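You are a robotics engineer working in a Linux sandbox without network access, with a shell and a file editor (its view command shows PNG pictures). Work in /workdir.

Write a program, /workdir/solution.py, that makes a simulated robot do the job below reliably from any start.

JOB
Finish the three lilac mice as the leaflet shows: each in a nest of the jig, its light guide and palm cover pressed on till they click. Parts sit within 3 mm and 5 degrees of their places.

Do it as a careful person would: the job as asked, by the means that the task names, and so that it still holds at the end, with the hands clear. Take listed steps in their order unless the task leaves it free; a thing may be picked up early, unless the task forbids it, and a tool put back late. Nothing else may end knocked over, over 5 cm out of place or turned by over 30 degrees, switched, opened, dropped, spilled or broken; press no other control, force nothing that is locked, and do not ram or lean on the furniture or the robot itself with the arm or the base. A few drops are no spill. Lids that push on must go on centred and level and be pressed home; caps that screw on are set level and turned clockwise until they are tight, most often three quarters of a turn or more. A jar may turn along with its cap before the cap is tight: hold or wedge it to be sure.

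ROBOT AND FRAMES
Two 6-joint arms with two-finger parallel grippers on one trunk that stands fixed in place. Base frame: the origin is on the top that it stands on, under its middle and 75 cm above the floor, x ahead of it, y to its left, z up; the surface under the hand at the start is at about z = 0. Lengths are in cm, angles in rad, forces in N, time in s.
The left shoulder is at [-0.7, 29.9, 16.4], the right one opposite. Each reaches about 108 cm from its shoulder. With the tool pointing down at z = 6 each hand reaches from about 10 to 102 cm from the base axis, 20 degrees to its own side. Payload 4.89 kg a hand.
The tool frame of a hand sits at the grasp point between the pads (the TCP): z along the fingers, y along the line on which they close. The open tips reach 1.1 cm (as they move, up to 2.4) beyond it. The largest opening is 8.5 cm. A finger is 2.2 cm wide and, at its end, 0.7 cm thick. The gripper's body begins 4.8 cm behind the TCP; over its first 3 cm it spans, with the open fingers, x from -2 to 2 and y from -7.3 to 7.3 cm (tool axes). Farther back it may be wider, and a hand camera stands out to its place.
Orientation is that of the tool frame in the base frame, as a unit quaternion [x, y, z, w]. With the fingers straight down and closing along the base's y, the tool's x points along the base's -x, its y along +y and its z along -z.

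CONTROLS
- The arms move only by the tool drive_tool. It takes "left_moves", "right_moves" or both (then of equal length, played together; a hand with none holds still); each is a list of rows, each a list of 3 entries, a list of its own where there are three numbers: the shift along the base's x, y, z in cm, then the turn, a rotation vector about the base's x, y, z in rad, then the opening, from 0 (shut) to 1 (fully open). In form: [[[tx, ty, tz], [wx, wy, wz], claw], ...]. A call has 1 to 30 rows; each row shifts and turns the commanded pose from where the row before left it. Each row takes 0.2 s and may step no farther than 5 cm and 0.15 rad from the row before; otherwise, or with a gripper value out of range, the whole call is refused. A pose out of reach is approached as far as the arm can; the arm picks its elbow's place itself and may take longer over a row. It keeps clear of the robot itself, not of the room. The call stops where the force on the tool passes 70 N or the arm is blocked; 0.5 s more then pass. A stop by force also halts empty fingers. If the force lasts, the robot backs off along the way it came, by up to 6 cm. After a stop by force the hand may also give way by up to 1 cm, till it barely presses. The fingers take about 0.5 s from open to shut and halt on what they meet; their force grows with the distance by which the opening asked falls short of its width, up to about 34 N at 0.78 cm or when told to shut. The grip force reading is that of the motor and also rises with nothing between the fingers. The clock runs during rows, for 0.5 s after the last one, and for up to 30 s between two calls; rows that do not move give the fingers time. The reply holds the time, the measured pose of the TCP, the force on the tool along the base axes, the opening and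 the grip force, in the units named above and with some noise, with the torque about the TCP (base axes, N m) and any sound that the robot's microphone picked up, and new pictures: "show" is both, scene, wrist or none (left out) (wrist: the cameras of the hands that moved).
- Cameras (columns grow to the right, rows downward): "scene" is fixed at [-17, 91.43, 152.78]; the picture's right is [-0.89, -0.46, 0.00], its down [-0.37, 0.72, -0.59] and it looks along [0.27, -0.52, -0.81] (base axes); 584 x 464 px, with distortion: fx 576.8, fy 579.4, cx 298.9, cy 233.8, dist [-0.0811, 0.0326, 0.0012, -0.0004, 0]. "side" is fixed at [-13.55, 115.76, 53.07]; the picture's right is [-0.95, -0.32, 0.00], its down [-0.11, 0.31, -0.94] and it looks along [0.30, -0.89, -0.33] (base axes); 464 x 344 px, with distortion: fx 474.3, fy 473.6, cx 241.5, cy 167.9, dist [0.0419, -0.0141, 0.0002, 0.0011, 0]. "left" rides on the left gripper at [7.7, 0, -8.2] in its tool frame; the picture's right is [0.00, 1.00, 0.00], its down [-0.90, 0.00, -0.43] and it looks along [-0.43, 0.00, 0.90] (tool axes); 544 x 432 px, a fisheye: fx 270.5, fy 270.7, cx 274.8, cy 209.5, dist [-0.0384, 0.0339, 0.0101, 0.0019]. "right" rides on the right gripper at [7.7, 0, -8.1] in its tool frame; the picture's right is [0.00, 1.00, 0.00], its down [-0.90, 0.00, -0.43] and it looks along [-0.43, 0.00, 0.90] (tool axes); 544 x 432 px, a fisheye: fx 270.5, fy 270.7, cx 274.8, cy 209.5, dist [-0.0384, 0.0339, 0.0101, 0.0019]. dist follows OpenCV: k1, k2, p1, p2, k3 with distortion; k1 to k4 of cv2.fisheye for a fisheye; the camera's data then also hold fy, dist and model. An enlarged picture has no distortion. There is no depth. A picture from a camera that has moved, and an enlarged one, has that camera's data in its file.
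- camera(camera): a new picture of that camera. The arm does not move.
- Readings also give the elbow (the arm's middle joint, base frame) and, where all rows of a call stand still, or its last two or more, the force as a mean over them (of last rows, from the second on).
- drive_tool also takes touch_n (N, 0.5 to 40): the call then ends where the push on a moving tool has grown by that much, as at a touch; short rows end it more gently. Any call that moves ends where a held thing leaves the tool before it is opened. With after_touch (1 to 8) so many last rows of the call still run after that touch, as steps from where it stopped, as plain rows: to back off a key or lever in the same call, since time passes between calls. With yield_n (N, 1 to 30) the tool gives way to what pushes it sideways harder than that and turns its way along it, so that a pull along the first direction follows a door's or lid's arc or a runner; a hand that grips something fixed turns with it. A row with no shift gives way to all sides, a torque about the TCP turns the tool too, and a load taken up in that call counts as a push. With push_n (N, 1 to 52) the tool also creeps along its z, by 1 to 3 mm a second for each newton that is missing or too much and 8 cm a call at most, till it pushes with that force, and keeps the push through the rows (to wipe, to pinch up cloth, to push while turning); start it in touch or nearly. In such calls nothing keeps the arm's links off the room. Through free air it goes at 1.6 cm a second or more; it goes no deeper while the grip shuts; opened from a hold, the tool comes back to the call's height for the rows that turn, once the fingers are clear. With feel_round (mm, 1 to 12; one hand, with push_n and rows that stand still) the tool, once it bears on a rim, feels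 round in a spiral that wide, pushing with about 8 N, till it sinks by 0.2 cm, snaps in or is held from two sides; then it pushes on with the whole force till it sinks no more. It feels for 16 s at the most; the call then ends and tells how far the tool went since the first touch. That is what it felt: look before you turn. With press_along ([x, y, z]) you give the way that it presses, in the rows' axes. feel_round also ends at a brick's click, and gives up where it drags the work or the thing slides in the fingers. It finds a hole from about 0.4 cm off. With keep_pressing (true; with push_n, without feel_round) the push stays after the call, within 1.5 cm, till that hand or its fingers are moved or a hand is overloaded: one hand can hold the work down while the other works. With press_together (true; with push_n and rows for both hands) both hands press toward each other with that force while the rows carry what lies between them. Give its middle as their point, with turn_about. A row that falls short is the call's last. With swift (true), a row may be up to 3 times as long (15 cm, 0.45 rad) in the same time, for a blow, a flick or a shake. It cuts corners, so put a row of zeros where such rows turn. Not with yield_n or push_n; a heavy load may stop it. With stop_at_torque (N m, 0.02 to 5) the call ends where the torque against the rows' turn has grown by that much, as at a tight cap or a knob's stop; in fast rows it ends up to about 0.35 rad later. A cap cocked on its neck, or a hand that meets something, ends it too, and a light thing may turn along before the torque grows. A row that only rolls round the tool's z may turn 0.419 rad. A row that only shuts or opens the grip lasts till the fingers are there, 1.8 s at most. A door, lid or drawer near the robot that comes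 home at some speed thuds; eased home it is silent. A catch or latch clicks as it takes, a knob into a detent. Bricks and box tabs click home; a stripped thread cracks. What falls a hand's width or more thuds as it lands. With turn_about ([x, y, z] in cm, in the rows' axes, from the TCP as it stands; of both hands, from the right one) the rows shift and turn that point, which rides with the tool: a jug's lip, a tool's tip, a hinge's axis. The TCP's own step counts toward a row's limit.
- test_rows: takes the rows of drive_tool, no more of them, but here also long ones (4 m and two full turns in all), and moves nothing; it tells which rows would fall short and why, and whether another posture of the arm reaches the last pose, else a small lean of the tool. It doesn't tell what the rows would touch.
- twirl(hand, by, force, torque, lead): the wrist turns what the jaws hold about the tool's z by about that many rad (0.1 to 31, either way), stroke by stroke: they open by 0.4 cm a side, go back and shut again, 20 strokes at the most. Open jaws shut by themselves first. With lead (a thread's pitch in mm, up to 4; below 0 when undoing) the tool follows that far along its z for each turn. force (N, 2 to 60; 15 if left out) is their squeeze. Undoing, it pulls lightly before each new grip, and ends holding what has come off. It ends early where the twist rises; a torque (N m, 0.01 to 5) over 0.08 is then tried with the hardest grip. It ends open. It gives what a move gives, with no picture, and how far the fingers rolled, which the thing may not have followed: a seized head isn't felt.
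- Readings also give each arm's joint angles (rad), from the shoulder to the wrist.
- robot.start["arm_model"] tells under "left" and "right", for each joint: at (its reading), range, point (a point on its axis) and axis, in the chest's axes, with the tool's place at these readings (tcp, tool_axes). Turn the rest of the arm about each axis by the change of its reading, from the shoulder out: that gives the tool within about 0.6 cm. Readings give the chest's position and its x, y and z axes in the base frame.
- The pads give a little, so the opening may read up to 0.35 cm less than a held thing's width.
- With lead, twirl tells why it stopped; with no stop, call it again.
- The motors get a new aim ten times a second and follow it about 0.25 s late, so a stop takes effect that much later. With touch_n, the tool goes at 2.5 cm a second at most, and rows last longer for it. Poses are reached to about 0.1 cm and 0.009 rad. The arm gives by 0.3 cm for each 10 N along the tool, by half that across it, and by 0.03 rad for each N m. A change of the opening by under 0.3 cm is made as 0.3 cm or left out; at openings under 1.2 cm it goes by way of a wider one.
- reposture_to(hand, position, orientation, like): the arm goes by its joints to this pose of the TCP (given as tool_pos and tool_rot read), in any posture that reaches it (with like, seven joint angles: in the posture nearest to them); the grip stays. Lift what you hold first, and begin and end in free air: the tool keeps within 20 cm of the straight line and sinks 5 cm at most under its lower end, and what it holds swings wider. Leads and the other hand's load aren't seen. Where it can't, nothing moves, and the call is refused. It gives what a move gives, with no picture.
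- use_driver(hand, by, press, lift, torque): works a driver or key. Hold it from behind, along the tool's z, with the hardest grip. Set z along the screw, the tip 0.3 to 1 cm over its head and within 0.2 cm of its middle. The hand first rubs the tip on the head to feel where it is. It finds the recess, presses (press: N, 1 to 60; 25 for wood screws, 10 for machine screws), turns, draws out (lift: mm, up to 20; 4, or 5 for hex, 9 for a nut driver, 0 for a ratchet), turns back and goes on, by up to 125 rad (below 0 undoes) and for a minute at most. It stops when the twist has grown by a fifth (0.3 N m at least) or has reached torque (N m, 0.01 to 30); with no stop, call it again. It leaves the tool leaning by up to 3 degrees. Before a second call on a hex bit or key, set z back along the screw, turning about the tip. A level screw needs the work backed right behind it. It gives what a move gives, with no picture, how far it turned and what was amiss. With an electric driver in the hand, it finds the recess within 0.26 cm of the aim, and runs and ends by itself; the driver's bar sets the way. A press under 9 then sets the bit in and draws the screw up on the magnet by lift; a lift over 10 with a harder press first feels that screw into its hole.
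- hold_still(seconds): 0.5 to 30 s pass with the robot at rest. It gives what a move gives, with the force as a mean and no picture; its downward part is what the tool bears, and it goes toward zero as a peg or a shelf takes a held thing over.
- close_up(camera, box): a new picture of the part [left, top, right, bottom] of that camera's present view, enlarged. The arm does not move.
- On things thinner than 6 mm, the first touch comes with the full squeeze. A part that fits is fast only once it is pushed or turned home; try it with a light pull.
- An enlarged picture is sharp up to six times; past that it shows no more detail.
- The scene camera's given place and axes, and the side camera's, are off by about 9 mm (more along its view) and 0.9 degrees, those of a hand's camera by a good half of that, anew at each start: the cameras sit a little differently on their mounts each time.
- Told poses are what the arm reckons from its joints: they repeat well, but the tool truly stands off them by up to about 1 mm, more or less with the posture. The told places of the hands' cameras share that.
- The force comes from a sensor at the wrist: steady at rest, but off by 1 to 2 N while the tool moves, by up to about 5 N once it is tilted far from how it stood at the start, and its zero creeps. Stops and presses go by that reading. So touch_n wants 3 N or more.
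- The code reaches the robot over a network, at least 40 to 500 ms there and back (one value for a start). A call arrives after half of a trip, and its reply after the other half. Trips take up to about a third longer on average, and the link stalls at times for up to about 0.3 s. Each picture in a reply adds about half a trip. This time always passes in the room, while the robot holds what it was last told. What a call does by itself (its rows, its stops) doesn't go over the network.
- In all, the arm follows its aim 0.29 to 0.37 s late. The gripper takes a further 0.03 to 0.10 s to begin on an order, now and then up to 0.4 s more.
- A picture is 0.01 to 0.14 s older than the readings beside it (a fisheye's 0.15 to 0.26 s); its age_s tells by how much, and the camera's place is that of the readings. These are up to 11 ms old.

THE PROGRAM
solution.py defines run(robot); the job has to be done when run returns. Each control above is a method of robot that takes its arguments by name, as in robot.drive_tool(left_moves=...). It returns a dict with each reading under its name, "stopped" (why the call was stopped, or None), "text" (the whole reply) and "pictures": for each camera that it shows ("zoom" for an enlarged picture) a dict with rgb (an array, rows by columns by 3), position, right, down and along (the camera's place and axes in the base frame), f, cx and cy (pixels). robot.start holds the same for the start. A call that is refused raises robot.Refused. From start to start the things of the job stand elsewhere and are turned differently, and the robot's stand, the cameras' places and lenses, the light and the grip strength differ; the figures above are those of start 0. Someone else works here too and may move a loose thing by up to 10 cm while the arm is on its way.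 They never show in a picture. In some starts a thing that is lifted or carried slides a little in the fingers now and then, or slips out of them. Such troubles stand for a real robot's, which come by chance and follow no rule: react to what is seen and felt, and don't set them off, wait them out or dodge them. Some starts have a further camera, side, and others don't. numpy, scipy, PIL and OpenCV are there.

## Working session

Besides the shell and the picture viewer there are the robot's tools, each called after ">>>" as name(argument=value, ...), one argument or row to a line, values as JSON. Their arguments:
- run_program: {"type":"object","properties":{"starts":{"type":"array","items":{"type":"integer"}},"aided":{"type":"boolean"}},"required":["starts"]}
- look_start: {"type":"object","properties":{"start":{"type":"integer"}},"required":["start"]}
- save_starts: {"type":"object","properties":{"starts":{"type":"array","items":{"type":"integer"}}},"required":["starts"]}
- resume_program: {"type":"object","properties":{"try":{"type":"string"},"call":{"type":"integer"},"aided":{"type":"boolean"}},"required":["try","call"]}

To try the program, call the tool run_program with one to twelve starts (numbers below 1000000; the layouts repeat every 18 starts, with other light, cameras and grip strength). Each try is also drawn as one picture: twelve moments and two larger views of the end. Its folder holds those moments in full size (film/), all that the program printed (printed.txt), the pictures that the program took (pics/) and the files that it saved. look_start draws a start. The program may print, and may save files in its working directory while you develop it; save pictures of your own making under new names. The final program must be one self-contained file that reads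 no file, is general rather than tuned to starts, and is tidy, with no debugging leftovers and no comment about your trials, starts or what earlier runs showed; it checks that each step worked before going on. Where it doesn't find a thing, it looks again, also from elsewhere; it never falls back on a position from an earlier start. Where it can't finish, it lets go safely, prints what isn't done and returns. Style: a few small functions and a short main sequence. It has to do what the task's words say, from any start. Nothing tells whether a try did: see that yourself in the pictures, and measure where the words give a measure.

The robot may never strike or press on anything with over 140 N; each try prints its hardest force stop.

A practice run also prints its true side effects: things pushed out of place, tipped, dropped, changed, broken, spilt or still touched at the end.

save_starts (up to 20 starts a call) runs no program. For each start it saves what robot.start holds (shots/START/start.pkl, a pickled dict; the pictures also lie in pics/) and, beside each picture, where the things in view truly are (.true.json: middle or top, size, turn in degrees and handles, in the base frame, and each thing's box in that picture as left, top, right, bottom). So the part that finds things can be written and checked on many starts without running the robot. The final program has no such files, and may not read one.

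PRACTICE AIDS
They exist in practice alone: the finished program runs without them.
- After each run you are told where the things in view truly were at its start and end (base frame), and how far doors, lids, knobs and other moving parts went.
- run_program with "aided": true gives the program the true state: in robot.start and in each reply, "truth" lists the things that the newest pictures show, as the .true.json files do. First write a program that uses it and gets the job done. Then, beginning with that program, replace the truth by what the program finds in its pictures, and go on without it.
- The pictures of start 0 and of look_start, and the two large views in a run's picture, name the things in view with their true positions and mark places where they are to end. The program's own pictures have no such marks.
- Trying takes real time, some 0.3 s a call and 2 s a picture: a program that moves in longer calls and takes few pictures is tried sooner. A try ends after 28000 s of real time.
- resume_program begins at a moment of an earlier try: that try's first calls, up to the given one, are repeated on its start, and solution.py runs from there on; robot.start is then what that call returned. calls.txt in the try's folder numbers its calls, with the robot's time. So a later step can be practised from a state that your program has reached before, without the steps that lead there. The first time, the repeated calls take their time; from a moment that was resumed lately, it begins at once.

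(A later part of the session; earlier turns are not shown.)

>>> run_program(
  starts=[334,335,336,337,338,339,340,341,342,343,344,345],
  aided=true,
)

```text
start 334: the program ran to its end; ended at 507 s after 312 calls; force stops 0; side effects: none; picture: runs/055_start334/film.png
truly, at the start (base frame, cm): bare lilac mouse middle [42.6, 18.4, 1.9], turned 89.0 degrees; bare lilac mouse middle [14.1, 10.5, 1.9], turned -99.0 degrees; bare lilac mouse middle [21.8, 36.2, 1.9], turned 137.0 degrees; pink light guide middle [28.8, -33.8, 1.6], turned -90.0 degrees; lilac palm cover middle [27.5, -42.8, 1.6], turned -94.0 degrees; pink light guide middle [37.0, -33.8, 1.6], turned -90.0 degrees; lilac palm cover middle [37.8, -43.5, 1.6], turned -89.0 degrees; pink light guide middle [45.2, -33.8, 1.6], turned -90.0 degrees; lilac palm cover middle [45.7, -42.6, 1.6], turned -86.0 degrees; leaflet middle [63.3, -7.0, 13.3], turned -92.0 degrees; right mouse button middle [45.2, 16.5, 2.7], turned to -0.0 degrees (shut 0.0, open 1.0); yellow speed button middle [43.6, 18.3, 3.4], slid to -0.0 (shut 0.0, open 0.1); scroll wheel middle [46.1, 18.3, 2.4], turned to -0.0 degrees (shut 0.0, open 360.0); left mouse button middle [45.3, 20.1, 2.7], turned to -0.0 degrees (shut 0.0, open 1.0); yellow thumb button middle [43.9, 21.4, 2.2], slid to -0.0 (shut 0.0, open 0.1); yellow speed button middle [13.1, 10.7, 3.4], slid to -0.0 (shut 0.0, open 0.1)
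truly, at the end (base frame, cm): bare lilac mouse middle [37.7, -19.9, 2.9], turned -90.0 degrees; bare lilac mouse middle [37.7, 0.1, 2.9], turned -90.0 degrees; bare lilac mouse middle [37.7, -10.0, 2.9], turned -90.0 degrees; pink light guide middle [28.8, -33.8, 1.6], turned -90.0 degrees; lilac palm cover middle [27.5, -42.8, 1.6], turned -94.0 degrees; pink light guide middle [37.0, -33.8, 1.6], turned -90.0 degrees; lilac palm cover middle [37.8, -43.5, 1.6], turned -89.0 degrees; pink light guide middle [45.2, -33.8, 1.6], turned -90.0 degrees; lilac palm cover middle [45.7, -42.6, 1.6], turned -86.0 degrees; yellow speed button middle [36.7, 0.1, 4.4], slid to -0.0 (shut 0.0, open 0.1); left mouse button middle [35.0, -1.8, 3.7], turned to -0.0 degrees (shut 0.0, open 1.0); right mouse button middle [35.1, 1.9, 3.7], turned to -0.0 degrees (shut 0.0, open 1.0); scroll wheel middle [34.2, 0.1, 3.4], turned to -0.0 degrees (shut 0.0, open 360.0); yellow thumb button middle [36.4, -3.0, 3.2], slid to -0.0 (shut 0.0, open 0.1); yellow speed button middle [36.7, -10.0, 4.4], slid to -0.0 (shut 0.0, open 0.1); right mouse button middle [35.0, -8.2, 3.7], turned to -0.0 degrees (shut 0.0, open 1.0)
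truly, parts that move: right mouse button turns from 0 (shut) to 1 (open) degrees: -0 at the start, -0 to -0 on the way, -0 at the end; yellow speed button slides from 0 (shut) to 1 (open) mm: -0 at the start, -0 to -0 on the way, -0 at the end; scroll wheel turns from 0 (shut) to 360 (open) degrees: -0 at the start, -0.8 to 0.1 on the way, -0 at the end; left mouse button turns from 0 (shut) to 1 (open) degrees: -0 at the start, -0 to -0 on the way, -0 at the end; yellow thumb button slides from 0 (shut) to 1 (open) mm: -0 at the start, -0 to -0 on the way, -0 at the end; left mouse button turns from 0 (shut) to 1 (open) degrees: -0 at the start, -0 to -0 on the way, -0 at the end; left mouse button turns from 0 (shut) to 1 (open) degrees: -0 at the start, -0 to -0 on the way, -0 at the end; right mouse button turns from 0 (shut) to 1 (open) degrees: -0 at the start, -0 to -0 on the way, -0 at the end
121 mouse has slipped out.
calls 312 pics 55 t 507.4 real 739

start 335: the program ran to its end; ended at 484 s after 234 calls; force stops 0; side effects: none; picture: runs/055_start335/film.png
truly, at the start (base frame, cm): bare lilac mouse middle [41.6, 11.8, 1.9], turned -82.0 degrees; bare lilac mouse middle [33.0, 24.4, 1.9], turned 88.0 degrees; bare lilac mouse middle [53.5, 32.6, 1.9], turned -153.0 degrees; pink light guide middle [28.8, -33.8, 1.6], turned -90.0 degrees; lilac palm cover middle [29.2, -43.6, 1.6], turned -94.0 degrees; pink light guide middle [37.0, -33.8, 1.6], turned -90.0 degrees; lilac palm cover middle [37.4, -43.7, 1.6], turned -83.0 degrees; pink light guide middle [45.2, -33.8, 1.6], turned -90.0 degrees; lilac palm cover middle [45.5, -43.4, 1.6], turned -86.0 degrees; leaflet middle [62.8, -10.9, 13.3], turned -84.0 degrees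; yellow speed button middle [40.7, 11.7, 3.4], slid to -0.0 (shut 0.0, open 0.1); yellow thumb button middle [40.8, 8.6, 2.2], slid to -0.0 (shut 0.0, open 0.1); left mouse button middle [39.3, 9.6, 2.7], turned to -0.0 degrees (shut 0.0, open 1.0); right mouse button middle [38.8, 13.2, 2.7], turned to -0.0 degrees (shut 0.0, open 1.0); scroll wheel middle [38.2, 11.3, 2.4], turned to -0.0 degrees (shut 0.0, open 360.0); right mouse button middle [35.6, 22.4, 2.7], turned to -0.0 degrees (shut 0.0, open 1.0)
truly, at the end (base frame, cm): bare lilac mouse middle [37.6, -20.0, 2.9], turned -90.0 degrees; bare lilac mouse middle [37.6, -10.0, 2.9], turned -90.0 degrees; bare lilac mouse middle [37.7, -0.1, 2.9], turned -90.0 degrees; pink light guide middle [28.8, -33.8, 1.6], turned -90.0 degrees; lilac palm cover middle [29.2, -43.6, 1.6], turned -94.0 degrees; pink light guide middle [37.0, -33.8, 1.6], turned -90.0 degrees; lilac palm cover middle [37.4, -43.7, 1.6], turned -83.0 degrees; pink light guide middle [45.2, -33.8, 1.6], turned -90.0 degrees; lilac palm cover middle [45.5, -43.4, 1.6], turned -86.0 degrees; yellow speed button middle [36.7, -0.1, 4.4], slid to -0.0 (shut 0.0, open 0.1); left mouse button middle [35.1, -1.9, 3.7], turned to -0.0 degrees (shut 0.0, open 1.0); right mouse button middle [35.0, 1.8, 3.7], turned to -0.0 degrees (shut 0.0, open 1.0); scroll wheel middle [34.3, -0.1, 3.4], turned to -1.1 degrees (shut 0.0, open 360.0); yellow speed button middle [36.7, -10.0, 4.4], slid to -0.0 (shut 0.0, open 0.1); yellow thumb button middle [36.5, -3.1, 3.2], slid to -0.0 (shut 0.0, open 0.1); right mouse button middle [35.0, -8.1, 3.7], turned to -0.0 degrees (shut 0.0, open 1.0)
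truly, parts that move: yellow speed button slides from 0 (shut) to 1 (open) mm: -0 at the start, -0 to -0 on the way, -0 at the end; yellow thumb button slides from 0 (shut) to 1 (open) mm: -0 at the start, -0 to -0 on the way, -0 at the end; left mouse button turns from 0 (shut) to 1 (open) degrees: -0 at the start, -0 to -0 on the way, -0 at the end; right mouse button turns from 0 (shut) to 1 (open) degrees: -0 at the start, -0 to -0 on the way, -0 at the end; scroll wheel turns from 0 (shut) to 360 (open) degrees: -0 at the start, -1.1 to -0 on the way, -1.1 at the end; right mouse button turns from 0 (shut) to 1 (open) degrees: -0 at the start, -0 to -0 on the way, -0 at the end; left mouse button turns from 0 (shut) to 1 (open) degrees: -0 at the start, -0 to -0 on the way, -0 at the end; right mouse button turns from 0 (shut) to 1 (open) degrees: -0 at the start, -0 to -0 on the way, -0 at the end
71 mouse has slipped out.
calls 234 pics 52 t 483.9 real 644

start 336: the program ran to its end; ended at 382 s after 186 calls; force stops 0; side effects: none; picture: runs/055_start336/film.png
truly, at the start (base frame, cm): bare lilac mouse middle [45.4, 12.5, 1.9], turned -81.0 degrees; bare lilac mouse middle [34.3, 25.1, 1.9], turned -80.0 degrees; bare lilac mouse middle [41.5, 39.0, 1.9], turned -72.0 degrees; pink light guide middle [28.8, -33.8, 1.6], turned -90.0 degrees; lilac palm cover middle [28.2, -42.4, 1.6], turned -92.0 degrees; pink light guide middle [37.0, -33.8, 1.6], turned -90.0 degrees; lilac palm cover middle [35.5, -44.1, 1.6], turned -84.0 degrees; pink light guide middle [45.2, -33.8, 1.6], turned -90.0 degrees; lilac palm cover middle [44.3, -43.0, 1.6], turned -60.0 degrees; leaflet middle [64.5, -17.3, 13.3], turned -87.0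 degrees; yellow speed button middle [44.4, 12.4, 3.4], slid to -0.0 (shut 0.0, open 0.1); yellow thumb button middle [44.6, 9.3, 2.2], slid to -0.0 (shut 0.0, open 0.1); left mouse button middle [43.1, 10.3, 2.7], turned to -0.0 degrees (shut 0.0, open 1.0); scroll wheel middle [42.0, 12.0, 2.4], turned to -0.0 degrees (shut 0.0, open 360.0); right mouse button middle [42.5, 13.9, 2.7], turned to -0.0 degrees (shut 0.0, open 1.0); yellow thumb button middle [33.7, 21.9, 2.2], slid to -0.0 (shut 0.0, open 0.1)
truly, at the end (base frame, cm): bare lilac mouse middle [37.7, -20.0, 2.9], turned -90.0 degrees; bare lilac mouse middle [37.6, -10.0, 2.9], turned -90.0 degrees; bare lilac mouse middle [37.7, 0.0, 2.9], turned -90.0 degrees; pink light guide middle [28.8, -33.8, 1.6], turned -90.0 degrees; lilac palm cover middle [28.2, -42.4, 1.6], turned -92.0 degrees; pink light guide middle [37.0, -33.8, 1.6], turned -90.0 degrees; lilac palm cover middle [35.5, -44.1, 1.6], turned -84.0 degrees; pink light guide middle [45.2, -33.8, 1.6], turned -90.0 degrees; lilac palm cover middle [44.3, -43.0, 1.6], turned -60.0 degrees; yellow speed button middle [36.7, 0.0, 4.4], slid to -0.0 (shut 0.0, open 0.1); left mouse button middle [35.0, -1.8, 3.7], turned to -0.0 degrees (shut 0.0, open 1.0); right mouse button middle [35.0, 1.9, 3.7], turned to -0.0 degrees (shut 0.0, open 1.0); scroll wheel middle [34.2, 0.0, 3.4], turned to 0.4 degrees (shut 0.0, open 360.0); yellow thumb button middle [36.4, -3.0, 3.2], slid to -0.0 (shut 0.0, open 0.1); yellow speed button middle [36.7, -10.0, 4.4], slid to -0.0 (shut 0.0, open 0.1); right mouse button middle [35.0, -8.2, 3.7], turned to -0.0 degrees (shut 0.0, open 1.0)
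truly, parts that move: yellow speed button slides from 0 (shut) to 1 (open) mm: -0 at the start, -0 to -0 on the way, -0 at the end; yellow thumb button slides from 0 (shut) to 1 (open) mm: -0 at the start, -0 to -0 on the way, -0 at the end; left mouse button turns from 0 (shut) to 1 (open) degrees: -0 at the start, -0 to -0 on the way, -0 at the end; scroll wheel turns from 0 (shut) to 360 (open) degrees: -0 at the start, -0 to 0.4 on the way, 0.4 at the end; right mouse button turns from 0 (shut) to 1 (open) degrees: -0 at the start, -0 to -0 on the way, -0 at the end; left mouse button turns from 0 (shut) to 1 (open) degrees: -0 at the start, -0 to -0 on the way, -0 at the end; left mouse button turns from 0 (shut) to 1 (open) degrees: -0 at the start, -0 to -0 on the way, -0 at the end; right mouse button turns from 0 (shut) to 1 (open) degrees: -0 at the start, -0 to -0 on the way, -0 at the end
calls 186 pics 42 t 382.1 real 496

start 337: the program ran to its end; ended at 729 s after 387 calls; force stops 0; side effects: none; picture: runs/055_start337/film.png
truly, at the start (base frame, cm): bare lilac mouse middle [5.2, 18.4, 1.9], turned 88.0 degrees; bare lilac mouse middle [21.7, 42.6, 1.9], turned -100.0 degrees; bare lilac mouse middle [29.9, 54.7, 1.9], turned -75.0 degrees; pink light guide middle [18.8, -18.8, 1.6], turned -90.0 degrees; lilac palm cover middle [18.7, -29.3, 1.6], turned -95.0 degrees; pink light guide middle [27.0, -18.8, 1.6], turned -90.0 degrees; lilac palm cover middle [26.1, -29.2, 1.6], turned -87.0 degrees; pink light guide middle [35.2, -18.8, 1.6], turned -90.0 degrees; lilac palm cover middle [35.7, -29.1, 1.6], turned -85.0 degrees; leaflet middle [56.2, 5.3, 13.3], turned -86.0 degrees
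truly, at the end (base frame, cm): bare lilac mouse middle [27.7, 15.1, 2.9], turned -90.0 degrees; bare lilac mouse middle [27.6, -4.9, 2.9], turned -90.0 degrees; bare lilac mouse middle [27.7, 5.0, 2.9], turned -90.0 degrees; pink light guide middle [18.8, -18.8, 1.6], turned -90.0 degrees; lilac palm cover middle [18.7, -29.3, 1.6], turned -95.0 degrees; pink light guide middle [27.0, -18.8, 1.6], turned -90.0 degrees; lilac palm cover middle [26.1, -29.2, 1.6], turned -87.0 degrees; pink light guide middle [35.2, -18.8, 1.6], turned -90.0 degrees; lilac palm cover middle [35.7, -29.1, 1.6], turned -85.0 degrees; yellow speed button middle [26.7, 15.1, 4.4], slid to -0.0 (shut 0.0, open 0.1); right mouse button middle [25.0, 16.9, 3.7], turned to -0.0 degrees (shut 0.0, open 1.0); left mouse button middle [25.0, 13.3, 3.7], turned to -0.0 degrees (shut 0.0, open 1.0); scroll wheel middle [24.2, 15.1, 3.4], turned to -41.8 degrees (shut 0.0, open 360.0); yellow thumb button middle [26.4, 12.0, 3.2], slid to -0.0 (shut 0.0, open 0.1); yellow speed button middle [26.7, 5.0, 4.4], slid to -0.0 (shut 0.0, open 0.1); right mouse button middle [25.0, 6.8, 3.7], turned to -0.0 degrees (shut 0.0, open 1.0)
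truly, parts that move: yellow speed button slides from 0 (shut) to 1 (open) mm: -0 at the start, -0 to -0 on the way, -0 at the end; yellow thumb button slides from 0 (shut) to 1 (open) mm: -0 at the start, -0 to -0 on the way, -0 at the end; left mouse button turns from 0 (shut) to 1 (open) degrees: -0 at the start, -0 to -0 on the way, -0 at the end; scroll wheel turns from 0 (shut) to 360 (open) degrees: -0 at the start, -41.8 to -0 on the way, -41.8 at the end; right mouse button turns from 0 (shut) to 1 (open) degrees: -0 at the start, -0 to -0 on the way, -0 at the end; right mouse button turns from 0 (shut) to 1 (open) degrees: -0 at the start, -0 to -0 on the way, -0 at the end; right mouse button turns from 0 (shut) to 1 (open) degrees: -0 at the start, -0 to -0 on the way, -0 at the end; left mouse button turns from 0 (shut) to 1 (open) degrees: -0 at the start, -0 to -0 on the way, -0 at the end
166 mouse has slipped out.
190 mouse has slipped out.
217 mouse has slipped out.
calls 387 pics 78 t 728.9 real 990

start 338: the program ran to its end; ended at 822 s after 455 calls; force stops 0; side effects: none; picture: runs/055_start338/film.png
truly, at the start (base frame, cm): bare lilac mouse middle [41.3, 20.6, 1.9], turned 35.0 degrees; bare lilac mouse middle [10.9, 0.2, 1.9], turned -166.0 degrees; bare lilac mouse middle [22.6, 37.0, 1.9], turned -34.0 degrees; pink light guide middle [23.8, -28.8, 1.6], turned -90.0 degrees; lilac palm cover middle [22.7, -38.6, 1.6], turned -93.0 degrees; pink light guide middle [32.0, -28.8, 1.6], turned -90.0 degrees; lilac palm cover middle [31.9, -39.3, 1.6], turned -87.0 degrees; pink light guide middle [40.2, -28.8, 1.6], turned -90.0 degrees; lilac palm cover middle [40.3, -38.9, 1.6], turned -88.0 degrees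; leaflet middle [60.9, 0.9, 13.3], turned -95.0 degrees; left mouse button middle [44.3, 19.4, 2.7], turned to -0.0 degrees (shut 0.0, open 1.0); scroll wheel middle [43.2, 17.7, 2.4], turned to -0.0 degrees (shut 0.0, open 360.0); yellow thumb button middle [44.5, 21.3, 2.2], slid to -0.0 (shut 0.0, open 0.1); yellow speed button middle [41.8, 19.8, 3.4], slid to -0.0 (shut 0.0, open 0.1); right mouse button middle [41.3, 17.4, 2.7], turned to -0.0 degrees (shut 0.0, open 1.0); brass weight middle [38.0, -75.0, 0.8], turned -90.0 degrees
truly, at the end (base frame, cm): bare lilac mouse middle [32.7, 5.0, 2.9], turned -90.0 degrees; bare lilac mouse middle [32.7, -5.1, 2.9], turned -90.0 degrees; bare lilac mouse middle [32.6, -15.0, 2.9], turned -90.0 degrees; pink light guide middle [23.8, -28.8, 1.6], turned -90.0 degrees; lilac palm cover middle [22.7, -38.6, 1.6], turned -93.0 degrees; pink light guide middle [32.0, -28.8, 1.6], turned -90.0 degrees; lilac palm cover middle [31.9, -39.3, 1.6], turned -87.0 degrees; pink light guide middle [40.2, -28.8, 1.6], turned -90.0 degrees; lilac palm cover middle [40.3, -38.9, 1.6], turned -88.0 degrees; yellow speed button middle [31.8, 5.0, 4.4], slid to -0.0 (shut 0.0, open 0.1); right mouse button middle [30.1, 6.8, 3.7], turned to -0.0 degrees (shut 0.0, open 1.0); left mouse button middle [30.1, 3.2, 3.7], turned to -0.0 degrees (shut 0.0, open 1.0); scroll wheel middle [29.3, 5.0, 3.4], turned to -124.3 degrees (shut 0.0, open 360.0); yellow thumb button middle [31.5, 1.9, 3.2], slid to -0.0 (shut 0.0, open 0.1); yellow speed button middle [31.7, -5.1, 4.4], slid to -0.0 (shut 0.0, open 0.1); right mouse button middle [30.0, -3.3, 3.7], turned to -0.0 degrees (shut 0.0, open 1.0)
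truly, parts that move: left mouse button turns from 0 (shut) to 1 (open) degrees: -0 at the start, -0 to -0 on the way, -0 at the end; scroll wheel turns from 0 (shut) to 360 (open) degrees: -0 at the start, -124.3 to 0.3 on the way, -124.3 at the end; yellow thumb button slides from 0 (shut) to 1 (open) mm: -0 at the start, -0 to -0 on the way, -0 at the end; yellow speed button slides from 0 (shut) to 1 (open) mm: -0 at the start, -0 to 0.2 on the way, -0 at the end; right mouse button turns from 0 (shut) to 1 (open) degrees: -0 at the start, -0 to -0 on the way, -0 at the end; left mouse button turns from 0 (shut) to 1 (open) degrees: -0 at the start, -0 to -0 on the way, -0 at the end; left mouse button turns from 0 (shut) to 1 (open) degrees: -0 at the start, -0 to -0 on the way, -0 at the end; right mouse button turns from 0 (shut) to 1 (open) degrees: -0 at the start, -0 to -0 on the way, -0 at the end
305 no mouse was found.
334 no mouse was found.
363 right : stopped in row 7 (right hand): held thing le
418 left : stopped in row 10 (left hand): held thing lef
calls 455 pics 104 t 822.3 real 1089

start 339: the program ran to its end; ended at 653 s after 397 calls; force stops 0; side effects: none; picture: runs/055_start339/film.png
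truly, at the start (base frame, cm): bare lilac mouse middle [34.0, 19.1, 1.9], turned -112.0 degrees; bare lilac mouse middle [13.7, 26.8, 1.9], turned 94.0 degrees; bare lilac mouse middle [40.3, 39.0, 1.9], turned -158.0 degrees; pink light guide middle [18.8, -28.8, 1.6], turned -90.0 degrees; lilac palm cover middle [19.2, -39.2, 1.6], turned -94.0 degrees; pink light guide middle [27.0, -28.8, 1.6], turned -90.0 degrees; lilac palm cover middle [27.4, -38.8, 1.6], turned -96.0 degrees; pink light guide middle [35.2, -28.8, 1.6], turned -90.0 degrees; lilac palm cover middle [35.1, -39.3, 1.6], turned -84.0 degrees; leaflet middle [54.0, -2.2, 13.3], turned -92.0 degrees; yellow speed button middle [33.1, 19.5, 3.4], slid to -0.0 (shut 0.0, open 0.1); yellow thumb button middle [31.6, 16.8, 2.2], slid to -0.0 (shut 0.0, open 0.1); left mouse button middle [30.8, 18.5, 2.7], turned to -0.0 degrees (shut 0.0, open 1.0); right mouse button middle [32.2, 21.8, 2.7], turned to -0.0 degrees (shut 0.0, open 1.0); scroll wheel middle [30.8, 20.5, 2.4], turned to -0.0 degrees (shut 0.0, open 360.0)
truly, at the end (base frame, cm): bare lilac mouse middle [27.7, -15.0, 2.9], turned -90.0 degrees; bare lilac mouse middle [27.7, 5.0, 2.9], turned -90.0 degrees; bare lilac mouse middle [27.7, -5.0, 2.9], turned -90.0 degrees; pink light guide middle [18.8, -28.8, 1.6], turned -90.0 degrees; lilac palm cover middle [19.2, -39.2, 1.6], turned -94.0 degrees; pink light guide middle [27.0, -28.8, 1.6], turned -90.0 degrees; lilac palm cover middle [27.4, -38.8, 1.6], turned -96.0 degrees; pink light guide middle [35.2, -28.8, 1.6], turned -90.0 degrees; lilac palm cover middle [35.1, -39.3, 1.6], turned -84.0 degrees; yellow speed button middle [26.8, 5.0, 4.4], slid to -0.0 (shut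 0.0, open 0.1); right mouse button middle [25.1, 6.8, 3.7], turned to -0.0 degrees (shut 0.0, open 1.0); left mouse button middle [25.1, 3.2, 3.7], turned to -0.0 degrees (shut 0.0, open 1.0); scroll wheel middle [24.3, 5.0, 3.4], turned to -0.9 degrees (shut 0.0, open 360.0); yellow thumb button middle [26.5, 1.9, 3.2], slid to -0.0 (shut 0.0, open 0.1); yellow speed button middle [26.7, -5.0, 4.4], slid to -0.0 (shut 0.0, open 0.1); right mouse button middle [25.0, -3.2, 3.7], turned to -0.0 degrees (shut 0.0, open 1.0)
truly, parts that move: yellow speed button slides from 0 (shut) to 1 (open) mm: -0 at the start, -0 to -0 on the way, -0 at the end; yellow thumb button slides from 0 (shut) to 1 (open) mm: -0 at the start, -0 to -0 on the way, -0 at the end; left mouse button turns from 0 (shut) to 1 (open) degrees: -0 at the start, -0 to -0 on the way, -0 at the end; right mouse button turns from 0 (shut) to 1 (open) degrees: -0 at the start, -0 to -0 on the way, -0 at the end; scroll wheel turns from 0 (shut) to 360 (open) degrees: -0 at the start, -1.4 to -0 on the way, -0.9 at the end; right mouse button turns from 0 (shut) to 1 (open) degrees: -0 at the start, -0 to -0 on the way, -0 at the end; right mouse button turns from 0 (shut) to 1 (open) degrees: -0 at the start, -0 to -0 on the way, -0 at the end; right mouse button turns from 0 (shut) to 1 (open) degrees: -0 at the start, -0 to -0 on the way, -0 at the end
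361 mouse has slipped out.
calls 397 pics 59 t 653.2 real 823

start 340: the program ran to its end; ended at 794 s after 385 calls; force stops 0; side effects: none; picture: runs/055_start340/film.png
truly, at the start (base frame, cm): bare lilac mouse middle [13.8, 0.5, 1.9], turned 149.0 degrees; bare lilac mouse middle [38.0, 27.1, 1.9], turned 159.0 degrees; bare lilac mouse middle [39.6, 48.7, 1.9], turned -53.0 degrees; pink light guide middle [28.8, -23.8, 1.6], turned -90.0 degrees; lilac palm cover middle [27.6, -34.0, 1.6], turned -96.0 degrees; pink light guide middle [37.0, -23.8, 1.6], turned -90.0 degrees; lilac palm cover middle [35.9, -32.4, 1.6], turned -92.0 degrees; pink light guide middle [45.2, -23.8, 1.6], turned -90.0 degrees; lilac palm cover middle [44.2, -33.5, 1.6], turned -105.0 degrees; leaflet middle [60.5, 7.1, 13.3], turned -74.0 degrees; right mouse button middle [40.6, 28.9, 2.7], turned to -0.0 degrees (shut 0.0, open 1.0); yellow speed button middle [38.3, 28.0, 3.4], slid to -0.0 (shut 0.0, open 0.1); scroll wheel middle [39.2, 30.3, 2.4], turned to -0.0 degrees (shut 0.0, open 360.0); left mouse button middle [37.2, 30.2, 2.7], turned to -0.0 degrees (shut 0.0, open 1.0); yellow thumb button middle [35.5, 29.4, 2.2], slid to -0.0 (shut 0.0, open 0.1); brass weight middle [43.0, -70.0, 0.8], turned -90.0 degrees
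truly, at the end (base frame, cm): bare lilac mouse middle [37.7, 10.0, 2.9], turned -90.0 degrees; bare lilac mouse middle [37.7, -10.2, 2.9], turned -90.0 degrees; bare lilac mouse middle [37.7, -0.2, 2.9], turned -90.0 degrees; pink light guide middle [28.8, -23.8, 1.6], turned -90.0 degrees; lilac palm cover middle [27.6, -34.0, 1.6], turned -96.0 degrees; pink light guide middle [37.0, -23.8, 1.6], turned -90.0 degrees; lilac palm cover middle [35.9, -32.4, 1.6], turned -92.0 degrees; pink light guide middle [45.2, -23.8, 1.6], turned -90.0 degrees; lilac palm cover middle [44.2, -33.5, 1.6], turned -105.0 degrees; yellow speed button middle [36.7, 10.0, 4.4], slid to -0.0 (shut 0.0, open 0.1); left mouse button middle [35.0, 8.2, 3.7], turned to -0.0 degrees (shut 0.0, open 1.0); right mouse button middle [35.0, 11.8, 3.7], turned to -0.0 degrees (shut 0.0, open 1.0); scroll wheel middle [34.2, 10.0, 3.4], turned to -36.2 degrees (shut 0.0, open 360.0); yellow thumb button middle [36.4, 6.9, 3.2], slid to -0.0 (shut 0.0, open 0.1); yellow speed button middle [36.8, -0.2, 4.4], slid to -0.0 (shut 0.0, open 0.1); right mouse button middle [35.1, 1.6, 3.7], turned to -0.0 degrees (shut 0.0, open 1.0)
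truly, parts that move: right mouse button turns from 0 (shut) to 1 (open) degrees: -0 at the start, -0 to -0 on the way, -0 at the end; yellow speed button slides from 0 (shut) to 1 (open) mm: -0 at the start, -0 to -0 on the way, -0 at the end; scroll wheel turns from 0 (shut) to 360 (open) degrees: -0 at the start, -36.2 to 0.3 on the way, -36.2 at the end; left mouse button turns from 0 (shut) to 1 (open) degrees: -0 at the start, -0 to -0 on the way, -0 at the end; yellow thumb button slides from 0 (shut) to 1 (open) mm: -0 at the start, -0 to -0 on the way, -0 at the end; right mouse button turns from 0 (shut) to 1 (open) degrees: -0 at the start, -0 to -0 on the way, -0 at the end; right mouse button turns from 0 (shut) to 1 (open) degrees: -0 at the start, -0 to -0 on the way, -0 at the end; right mouse button turns from 0 (shut) to 1 (open) degrees: -0 at the start, -0 to -0 on the way, -0 at the end
117 mouse has slipped out.
196 mouse has slipped out.
calls 385 pics 79 t 793.9 real 1094

start 341: the program ran to its end; ended at 645 s after 320 calls; force stops 0; side effects: none; picture: runs/055_start341/film.png
truly, at the start (base frame, cm): bare lilac mouse middle [13.2, -8.8, 1.9], turned -7.0 degrees; bare lilac mouse middle [13.8, 26.4, 1.9], turned 74.0 degrees; bare lilac mouse middle [35.2, 46.3, 1.9], turned 66.0 degrees; pink light guide middle [23.8, -28.8, 1.6], turned -90.0 degrees; lilac palm cover middle [23.5, -39.0, 1.6], turned -92.0 degrees; pink light guide middle [32.0, -28.8, 1.6], turned -90.0 degrees; lilac palm cover middle [31.2, -37.1, 1.6], turned -94.0 degrees; pink light guide middle [40.2, -28.8, 1.6], turned -90.0 degrees; lilac palm cover middle [38.9, -39.1, 1.6], turned -88.0 degrees; yellow scroll wheel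 middle [31.0, -74.5, 1.8], turned -90.0 degrees; leaflet middle [56.0, -9.3, 13.3], turned -81.0 degrees; blue click switch middle [24.5, -73.5, 1.6], turned -90.0 degrees; green circuit board middle [31.6, -84.2, 2.1], turned -90.0 degrees; brass weight middle [38.0, -75.0, 0.8], turned -90.0 degrees; grey bottom shell middle [31.0, -98.0, 1.8], turned -90.0 degrees; leaflet middle [55.9, -98.0, 13.3], turned -90.0 degrees
truly, at the end (base frame, cm): bare lilac mouse middle [32.6, 5.0, 2.9], turned -90.0 degrees; bare lilac mouse middle [32.7, -5.0, 2.9], turned -90.0 degrees; bare lilac mouse middle [32.7, -15.1, 2.9], turned -90.0 degrees; pink light guide middle [23.8, -28.8, 1.6], turned -90.0 degrees; lilac palm cover middle [23.5, -39.0, 1.6], turned -92.0 degrees; pink light guide middle [32.0, -28.8, 1.6], turned -90.0 degrees; lilac palm cover middle [31.2, -37.1, 1.6], turned -94.0 degrees; pink light guide middle [40.2, -28.8, 1.6], turned -90.0 degrees; lilac palm cover middle [38.9, -39.1, 1.6], turned -88.0 degrees; yellow speed button middle [31.7, 5.0, 4.4], slid to -0.0 (shut 0.0, open 0.1); left mouse button middle [30.0, 3.2, 3.7], turned to -0.0 degrees (shut 0.0, open 1.0); right mouse button middle [30.0, 6.9, 3.7], turned to -0.0 degrees (shut 0.0, open 1.0); scroll wheel middle [29.2, 5.0, 3.4], turned to -0.7 degrees (shut 0.0, open 360.0); yellow thumb button middle [31.4, 2.0, 3.2], slid to -0.0 (shut 0.0, open 0.1); yellow speed button middle [31.7, -5.0, 4.4], slid to -0.0 (shut 0.0, open 0.1); right mouse button middle [30.1, -3.2, 3.7], turned to -0.0 degrees (shut 0.0, open 1.0)
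truly, parts that move: yellow speed button slides from 0 (shut) to 1 (open) mm: -0 at the start, -0 to -0 on the way, -0 at the end; left mouse button turns from 0 (shut) to 1 (open) degrees: -0 at the start, -0 to -0 on the way, -0 at the end; right mouse button turns from 0 (shut) to 1 (open) degrees: -0 at the start, -0 to -0 on the way, -0 at the end; scroll wheel turns from 0 (shut) to 360 (open) degrees: -0 at the start, -1.9 to 19 on the way, -0.7 at the end; yellow thumb button slides from 0 (shut) to 1 (open) mm: -0 at the start, -0 to -0 on the way, -0 at the end; right mouse button turns from 0 (shut) to 1 (open) degrees: -0 at the start, -0 to -0 on the way, -0 at the end; left mouse button turns from 0 (shut) to 1 (open) degrees: -0 at the start, -0 to -0 on the way, -0 at the end; left mouse button turns from 0 (shut) to 1 (open) degrees: -0 at the start, -0 to -0 on the way, -0 at the end
calls 320 pics 69 t 644.8 real 816

start 342: the program ran to its end; ended at 596 s after 316 calls; force stops 0; side effects: none; picture: runs/055_start342/film.png
truly, at the start (base frame, cm): bare lilac mouse middle [26.8, 18.0, 1.9], turned -22.0 degrees; bare lilac mouse middle [42.2, 19.2, 1.9], turned -19.0 degrees; bare lilac mouse middle [23.6, 35.3, 1.9], turned 176.0 degrees; pink light guide middle [28.8, -33.8, 1.6], turned -90.0 degrees; lilac palm cover middle [28.0, -43.6, 1.6], turned -89.0 degrees; pink light guide middle [37.0, -33.8, 1.6], turned -90.0 degrees; lilac palm cover middle [36.7, -42.6, 1.6], turned -92.0 degrees; pink light guide middle [45.2, -33.8, 1.6], turned -90.0 degrees; lilac palm cover middle [45.7, -42.6, 1.6], turned -82.0 degrees; leaflet middle [65.3, -10.2, 13.3], turned -90.0 degrees; left mouse button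 middle [43.1, 16.1, 2.7], turned to -0.0 degrees (shut 0.0, open 1.0); yellow thumb button middle [44.7, 17.0, 2.2], slid to -0.0 (shut 0.0, open 0.1); yellow speed button middle [41.9, 18.3, 3.4], slid to -0.0 (shut 0.0, open 0.1); scroll wheel middle [41.1, 16.0, 2.4], turned to -0.0 degrees (shut 0.0, open 360.0); right mouse button middle [39.6, 17.3, 2.7], turned to -0.0 degrees (shut 0.0, open 1.0); yellow thumb button middle [29.2, 15.7, 2.2], slid to -0.0 (shut 0.0, open 0.1)
truly, at the end (base frame, cm): bare lilac mouse middle [26.6, 18.2, 1.9], turned -24.0 degrees; bare lilac mouse middle [31.5, 12.7, 1.9], turned -26.0 degrees; bare lilac mouse middle [23.6, 35.3, 1.9], turned 176.0 degrees; pink light guide middle [28.8, -33.8, 1.6], turned -90.0 degrees; lilac palm cover middle [28.0, -43.6, 1.6], turned -89.0 degrees; pink light guide middle [37.0, -33.8, 1.6], turned -90.0 degrees; lilac palm cover middle [36.7, -42.6, 1.6], turned -92.0 degrees; pink light guide middle [45.2, -33.8, 1.6], turned -90.0 degrees; lilac palm cover middle [45.7, -42.6, 1.6], turned -82.0 degrees; yellow speed button middle [31.0, 11.8, 3.4], slid to -0.0 (shut 0.0, open 0.1); left mouse button middle [31.9, 9.5, 2.7], turned to -0.0 degrees (shut 0.0, open 1.0); right mouse button middle [28.7, 11.1, 2.7], turned to -0.0 degrees (shut 0.0, open 1.0); yellow thumb button middle [33.7, 10.2, 2.2], slid to -0.0 (shut 0.0, open 0.1); scroll wheel middle [29.9, 9.6, 2.4], turned to -0.6 degrees (shut 0.0, open 360.0); yellow thumb button middle [28.9, 15.8, 2.2], slid to -0.0 (shut 0.0, open 0.1); left mouse button middle [27.2, 15.0, 2.7], turned to -0.0 degrees (shut 0.0, open 1.0)
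truly, parts that move: left mouse button turns from 0 (shut) to 1 (open) degrees: -0 at the start, -0 to -0 on the way, -0 at the end; yellow thumb button slides from 0 (shut) to 1 (open) mm: -0 at the start, -0 to -0 on the way, -0 at the end; yellow speed button slides from 0 (shut) to 1 (open) mm: -0 at the start, -0 to -0 on the way, -0 at the end; scroll wheel turns from 0 (shut) to 360 (open) degrees: -0 at the start, -0.6 to -0 on the way, -0.6 at the end; right mouse button turns from 0 (shut) to 1 (open) degrees: -0 at the start, -0 to -0 on the way, -0 at the end; right mouse button turns from 0 (shut) to 1 (open) degrees: -0 at the start, -0 to -0 on the way, -0 at the end; right mouse button turns from 0 (shut) to 1 (open) degrees: -0 at the start, -0 to -0 on the way, -0 at the end; right mouse button turns from 0 (shut) to 1 (open) degrees: -0 at the start, -0 to -0 on the way, -0 at the end
87 mouse is not between fingers.
103 mouse is not between fingers.
119 mouse is not between fingers.
135 mouse is not between fingers.
151 mouse is not between fingers.
167 mouse is not between fingers.
183 mouse is not between fingers.
199 mouse is not between fingers.
216 mouse is not between fingers.
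232 mouse is not between fingers.
248 mouse is not between fingers.
264 mouse is not between fingers.
280 mouse is not between fingers.
296 mouse is not between fingers.
312 mouse is not between fingers.
316 FAILED mouse -10
calls 316 pics 79 t 595.5 real 799

start 343: the program ran to its end; ended at 458 s after 263 calls; force stops 0; side effects: none; picture: runs/055_start343/film.png
truly, at the start (base frame, cm): bare lilac mouse middle [31.9, 17.0, 1.9], turned -62.0 degrees; bare lilac mouse middle [18.2, 31.6, 1.9], turned 66.0 degrees; bare lilac mouse middle [37.8, 37.4, 1.9], turned 176.0 degrees; pink light guide middle [23.8, -28.8, 1.6], turned -90.0 degrees; lilac palm cover middle [24.6, -37.3, 1.6], turned -87.0 degrees; pink light guide middle [32.0, -28.8, 1.6], turned -90.0 degrees; lilac palm cover middle [31.9, -37.4, 1.6], turned -93.0 degrees; pink light guide middle [40.2, -28.8, 1.6], turned -90.0 degrees; lilac palm cover middle [39.4, -38.0, 1.6], turned -83.0 degrees; leaflet middle [58.0, -9.9, 13.3], turned -82.0 degrees; yellow thumb button middle [32.3, 13.7, 2.2], slid to -0.0 (shut 0.0, open 0.1); yellow speed button middle [31.1, 16.5, 3.4], slid to -0.0 (shut 0.0, open 0.1); brass weight middle [38.0, -75.0, 0.8], turned -90.0 degrees; left mouse button middle [30.4, 14.1, 2.7], turned to -0.0 degrees (shut 0.0, open 1.0); scroll wheel middle [28.9, 15.3, 2.4], turned to -0.0 degrees (shut 0.0, open 360.0); right mouse button middle [28.7, 17.3, 2.7], turned to -0.0 degrees (shut 0.0, open 1.0)
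truly, at the end (base frame, cm): bare lilac mouse middle [32.7, -15.0, 2.9], turned -90.0 degrees; bare lilac mouse middle [32.7, 5.1, 2.9], turned -90.0 degrees; bare lilac mouse middle [32.7, -5.0, 2.9], turned -90.0 degrees; pink light guide middle [23.8, -28.8, 1.6], turned -90.0 degrees; lilac palm cover middle [24.6, -37.3, 1.6], turned -87.0 degrees; pink light guide middle [32.0, -28.8, 1.6], turned -90.0 degrees; lilac palm cover middle [31.9, -37.4, 1.6], turned -93.0 degrees; pink light guide middle [40.2, -28.8, 1.6], turned -90.0 degrees; lilac palm cover middle [39.4, -38.0, 1.6], turned -83.0 degrees; yellow speed button middle [31.8, 5.1, 4.4], slid to -0.0 (shut 0.0, open 0.1); left mouse button middle [30.1, 3.3, 3.7], turned to -0.0 degrees (shut 0.0, open 1.0); right mouse button middle [30.1, 6.9, 3.7], turned to -0.0 degrees (shut 0.0, open 1.0); scroll wheel middle [29.3, 5.1, 3.4], turned to -0.5 degrees (shut 0.0, open 360.0); yellow thumb button middle [31.5, 2.0, 3.2], slid to -0.0 (shut 0.0, open 0.1); yellow speed button middle [31.7, -5.0, 4.4], slid to -0.0 (shut 0.0, open 0.1); right mouse button middle [30.0, -3.2, 3.7], turned to -0.0 degrees (shut 0.0, open 1.0)
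truly, parts that move: yellow thumb button slides from 0 (shut) to 1 (open) mm: -0 at the start, -0 to -0 on the way, -0 at the end; yellow speed button slides from 0 (shut) to 1 (open) mm: -0 at the start, -0 to -0 on the way, -0 at the end; left mouse button turns from 0 (shut) to 1 (open) degrees: -0 at the start, -0 to -0 on the way, -0 at the end; scroll wheel turns from 0 (shut) to 360 (open) degrees: -0 at the start, -0.5 to 0.3 on the way, -0.5 at the end; right mouse button turns from 0 (shut) to 1 (open) degrees: -0 at the start, -0 to -0 on the way, -0 at the end; left mouse button turns from 0 (shut) to 1 (open) degrees: -0 at the start, -0 to -0 on the way, -0 at the end; left mouse button turns from 0 (shut) to 1 (open) degrees: -0 at the start, -0 to -0 on the way, -0 at the end; right mouse button turns from 0 (shut) to 1 (open) degrees: -0 at the start, -0 to -0 on the way, -0 at the end
73 mouse has slipped out.
227 mouse has slipped out.
calls 263 pics 54 t 458.3 real 594

start 344: the program ran to its end; ended at 467 s after 238 calls; force stops 0; side effects: none; picture: runs/055_start344/film.png
truly, at the start (base frame, cm): bare lilac mouse middle [13.8, 1.0, 1.9], turned -28.0 degrees; bare lilac mouse middle [30.1, 35.3, 1.9], turned -69.0 degrees; bare lilac mouse middle [49.9, 48.2, 1.9], turned 154.0 degrees; pink light guide middle [28.8, -23.8, 1.6], turned -90.0 degrees; lilac palm cover middle [29.3, -33.8, 1.6], turned -95.0 degrees; pink light guide middle [37.0, -23.8, 1.6], turned -90.0 degrees; lilac palm cover middle [36.9, -34.3, 1.6], turned -87.0 degrees; pink light guide middle [45.2, -23.8, 1.6], turned -90.0 degrees; lilac palm cover middle [45.9, -33.3, 1.6], turned -92.0 degrees; leaflet middle [65.5, -10.6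, 13.3], turned -96.0 degrees; yellow thumb button middle [30.0, 32.0, 2.2], slid to -0.0 (shut 0.0, open 0.1); left mouse button middle [28.3, 32.6, 2.7], turned to -0.0 degrees (shut 0.0, open 1.0); yellow speed button middle [29.2, 34.9, 3.4], slid to -0.0 (shut 0.0, open 0.1); yellow speed button middle [50.3, 49.0, 3.4], slid to -0.0 (shut 0.0, open 0.1)
truly, at the end (base frame, cm): bare lilac mouse middle [37.7, 10.0, 2.9], turned -90.0 degrees; bare lilac mouse middle [37.6, -10.0, 2.9], turned -90.0 degrees; bare lilac mouse middle [37.7, 0.0, 2.9], turned -90.0 degrees; pink light guide middle [28.8, -23.8, 1.6], turned -90.0 degrees; lilac palm cover middle [29.3, -33.8, 1.6], turned -95.0 degrees; pink light guide middle [37.0, -23.8, 1.6], turned -90.0 degrees; lilac palm cover middle [36.9, -34.3, 1.6], turned -87.0 degrees; pink light guide middle [45.2, -23.8, 1.6], turned -90.0 degrees; lilac palm cover middle [45.9, -33.3, 1.6], turned -92.0 degrees; yellow speed button middle [36.7, 10.0, 4.4], slid to -0.0 (shut 0.0, open 0.1); right mouse button middle [35.0, 11.8, 3.7], turned to -0.0 degrees (shut 0.0, open 1.0); left mouse button middle [35.0, 8.2, 3.7], turned to -0.0 degrees (shut 0.0, open 1.0); scroll wheel middle [34.2, 10.0, 3.4], turned to -0.2 degrees (shut 0.0, open 360.0); yellow thumb button middle [36.4, 6.9, 3.2], slid to -0.0 (shut 0.0, open 0.1); yellow speed button middle [36.8, 0.0, 4.4], slid to -0.0 (shut 0.0, open 0.1); right mouse button middle [35.1, 1.8, 3.7], turned to -0.0 degrees (shut 0.0, open 1.0)
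truly, parts that move: yellow thumb button slides from 0 (shut) to 1 (open) mm: -0 at the start, -0 to -0 on the way, -0 at the end; left mouse button turns from 0 (shut) to 1 (open) degrees: -0 at the start, -0 to -0 on the way, -0 at the end; yellow speed button slides from 0 (shut) to 1 (open) mm: -0 at the start, -0 to -0 on the way, -0 at the end; right mouse button turns from 0 (shut) to 1 (open) degrees: -0 at the start, -0 to -0 on the way, -0 at the end; scroll wheel turns from 0 (shut) to 360 (open) degrees: -0 at the start, -0.8 to -0 on the way, -0.2 at the end; left mouse button turns from 0 (shut) to 1 (open) degrees: -0 at the start, -0 to -0 on the way, -0 at the end; left mouse button turns from 0 (shut) to 1 (open) degrees: -0 at the start, -0 to -0 on the way, -0 at the end; scroll wheel turns from 0 (shut) to 360 (open) degrees: -0 at the start, -0 to -0 on the way, -0 at the end
calls 238 pics 52 t 466.7 real 596

start 345: the program ran to its end; ended at 448 s after 286 calls; force stops 0; side effects: none; picture: runs/055_start345/film.png
truly, at the start (base frame, cm): bare lilac mouse middle [21.3, 15.8, 1.9], turned -54.0 degrees; bare lilac mouse middle [24.5, 29.6, 1.9], turned -86.0 degrees; bare lilac mouse middle [44.5, 42.3, 1.9], turned -91.0 degrees; pink light guide middle [23.8, -28.8, 1.6], turned -90.0 degrees; lilac palm cover middle [23.7, -39.3, 1.6], turned -95.0 degrees; pink light guide middle [32.0, -28.8, 1.6], turned -90.0 degrees; lilac palm cover middle [32.1, -39.0, 1.6], turned -92.0 degrees; pink light guide middle [40.2, -28.8, 1.6], turned -90.0 degrees; lilac palm cover middle [40.5, -38.1, 1.6], turned -76.0 degrees; leaflet middle [55.9, 6.8, 13.3], turned -90.0 degrees
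truly, at the end (base frame, cm): bare lilac mouse middle [32.7, -5.1, 2.9], turned -90.0 degrees; bare lilac mouse middle [32.7, -15.1, 2.9], turned -90.0 degrees; bare lilac mouse middle [32.6, 5.0, 2.9], turned -90.0 degrees; pink light guide middle [23.8, -28.8, 1.6], turned -90.0 degrees; lilac palm cover middle [23.7, -39.3, 1.6], turned -95.0 degrees; pink light guide middle [32.0, -28.8, 1.6], turned -90.0 degrees; lilac palm cover middle [32.1, -39.0, 1.6], turned -92.0 degrees; pink light guide middle [40.2, -28.8, 1.6], turned -90.0 degrees; lilac palm cover middle [40.5, -38.1, 1.6], turned -76.0 degrees; yellow speed button middle [31.7, 5.0, 4.4], slid to -0.0 (shut 0.0, open 0.1); right mouse button middle [30.0, 6.8, 3.7], turned to -0.0 degrees (shut 0.0, open 1.0); left mouse button middle [30.0, 3.1, 3.7], turned to -0.0 degrees (shut 0.0, open 1.0); scroll wheel middle [29.2, 5.0, 3.4], turned to -0.2 degrees (shut 0.0, open 360.0); yellow thumb button middle [31.4, 1.9, 3.2], slid to -0.0 (shut 0.0, open 0.1); yellow speed button middle [31.7, -5.1, 4.4], slid to -0.0 (shut 0.0, open 0.1); right mouse button middle [30.0, -3.2, 3.7], turned to -0.0 degrees (shut 0.0, open 1.0)
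truly, parts that move: yellow speed button slides from 0 (shut) to 1 (open) mm: -0 at the start, -0 to -0 on the way, -0 at the end; left mouse button turns from 0 (shut) to 1 (open) degrees: -0 at the start, -0 to -0 on the way, -0 at the end; right mouse button turns from 0 (shut) to 1 (open) degrees: -0 at the start, -0 to -0 on the way, -0 at the end; scroll wheel turns from 0 (shut) to 360 (open) degrees: -0 at the start, -0.9 to 0.2 on the way, -0.2 at the end; yellow thumb button slides from 0 (shut) to 1 (open) mm: -0 at the start, -0 to -0 on the way, -0 at the end; right mouse button turns from 0 (shut) to 1 (open) degrees: -0 at the start, -0 to -0 on the way, -0 at the end; right mouse button turns from 0 (shut) to 1 (open) degrees: -0 at the start, -0 to -0 on the way, -0 at the end; left mouse button turns from 0 (shut) to 1 (open) degrees: -0 at the start, -0 to -0 on the way, -0 at the end
74 mouse has slipped out.
97 mouse has slipped out.
173 mouse has slipped out.
195 mouse has slipped out.
calls 286 pics 61 t 448.1 real 623
```

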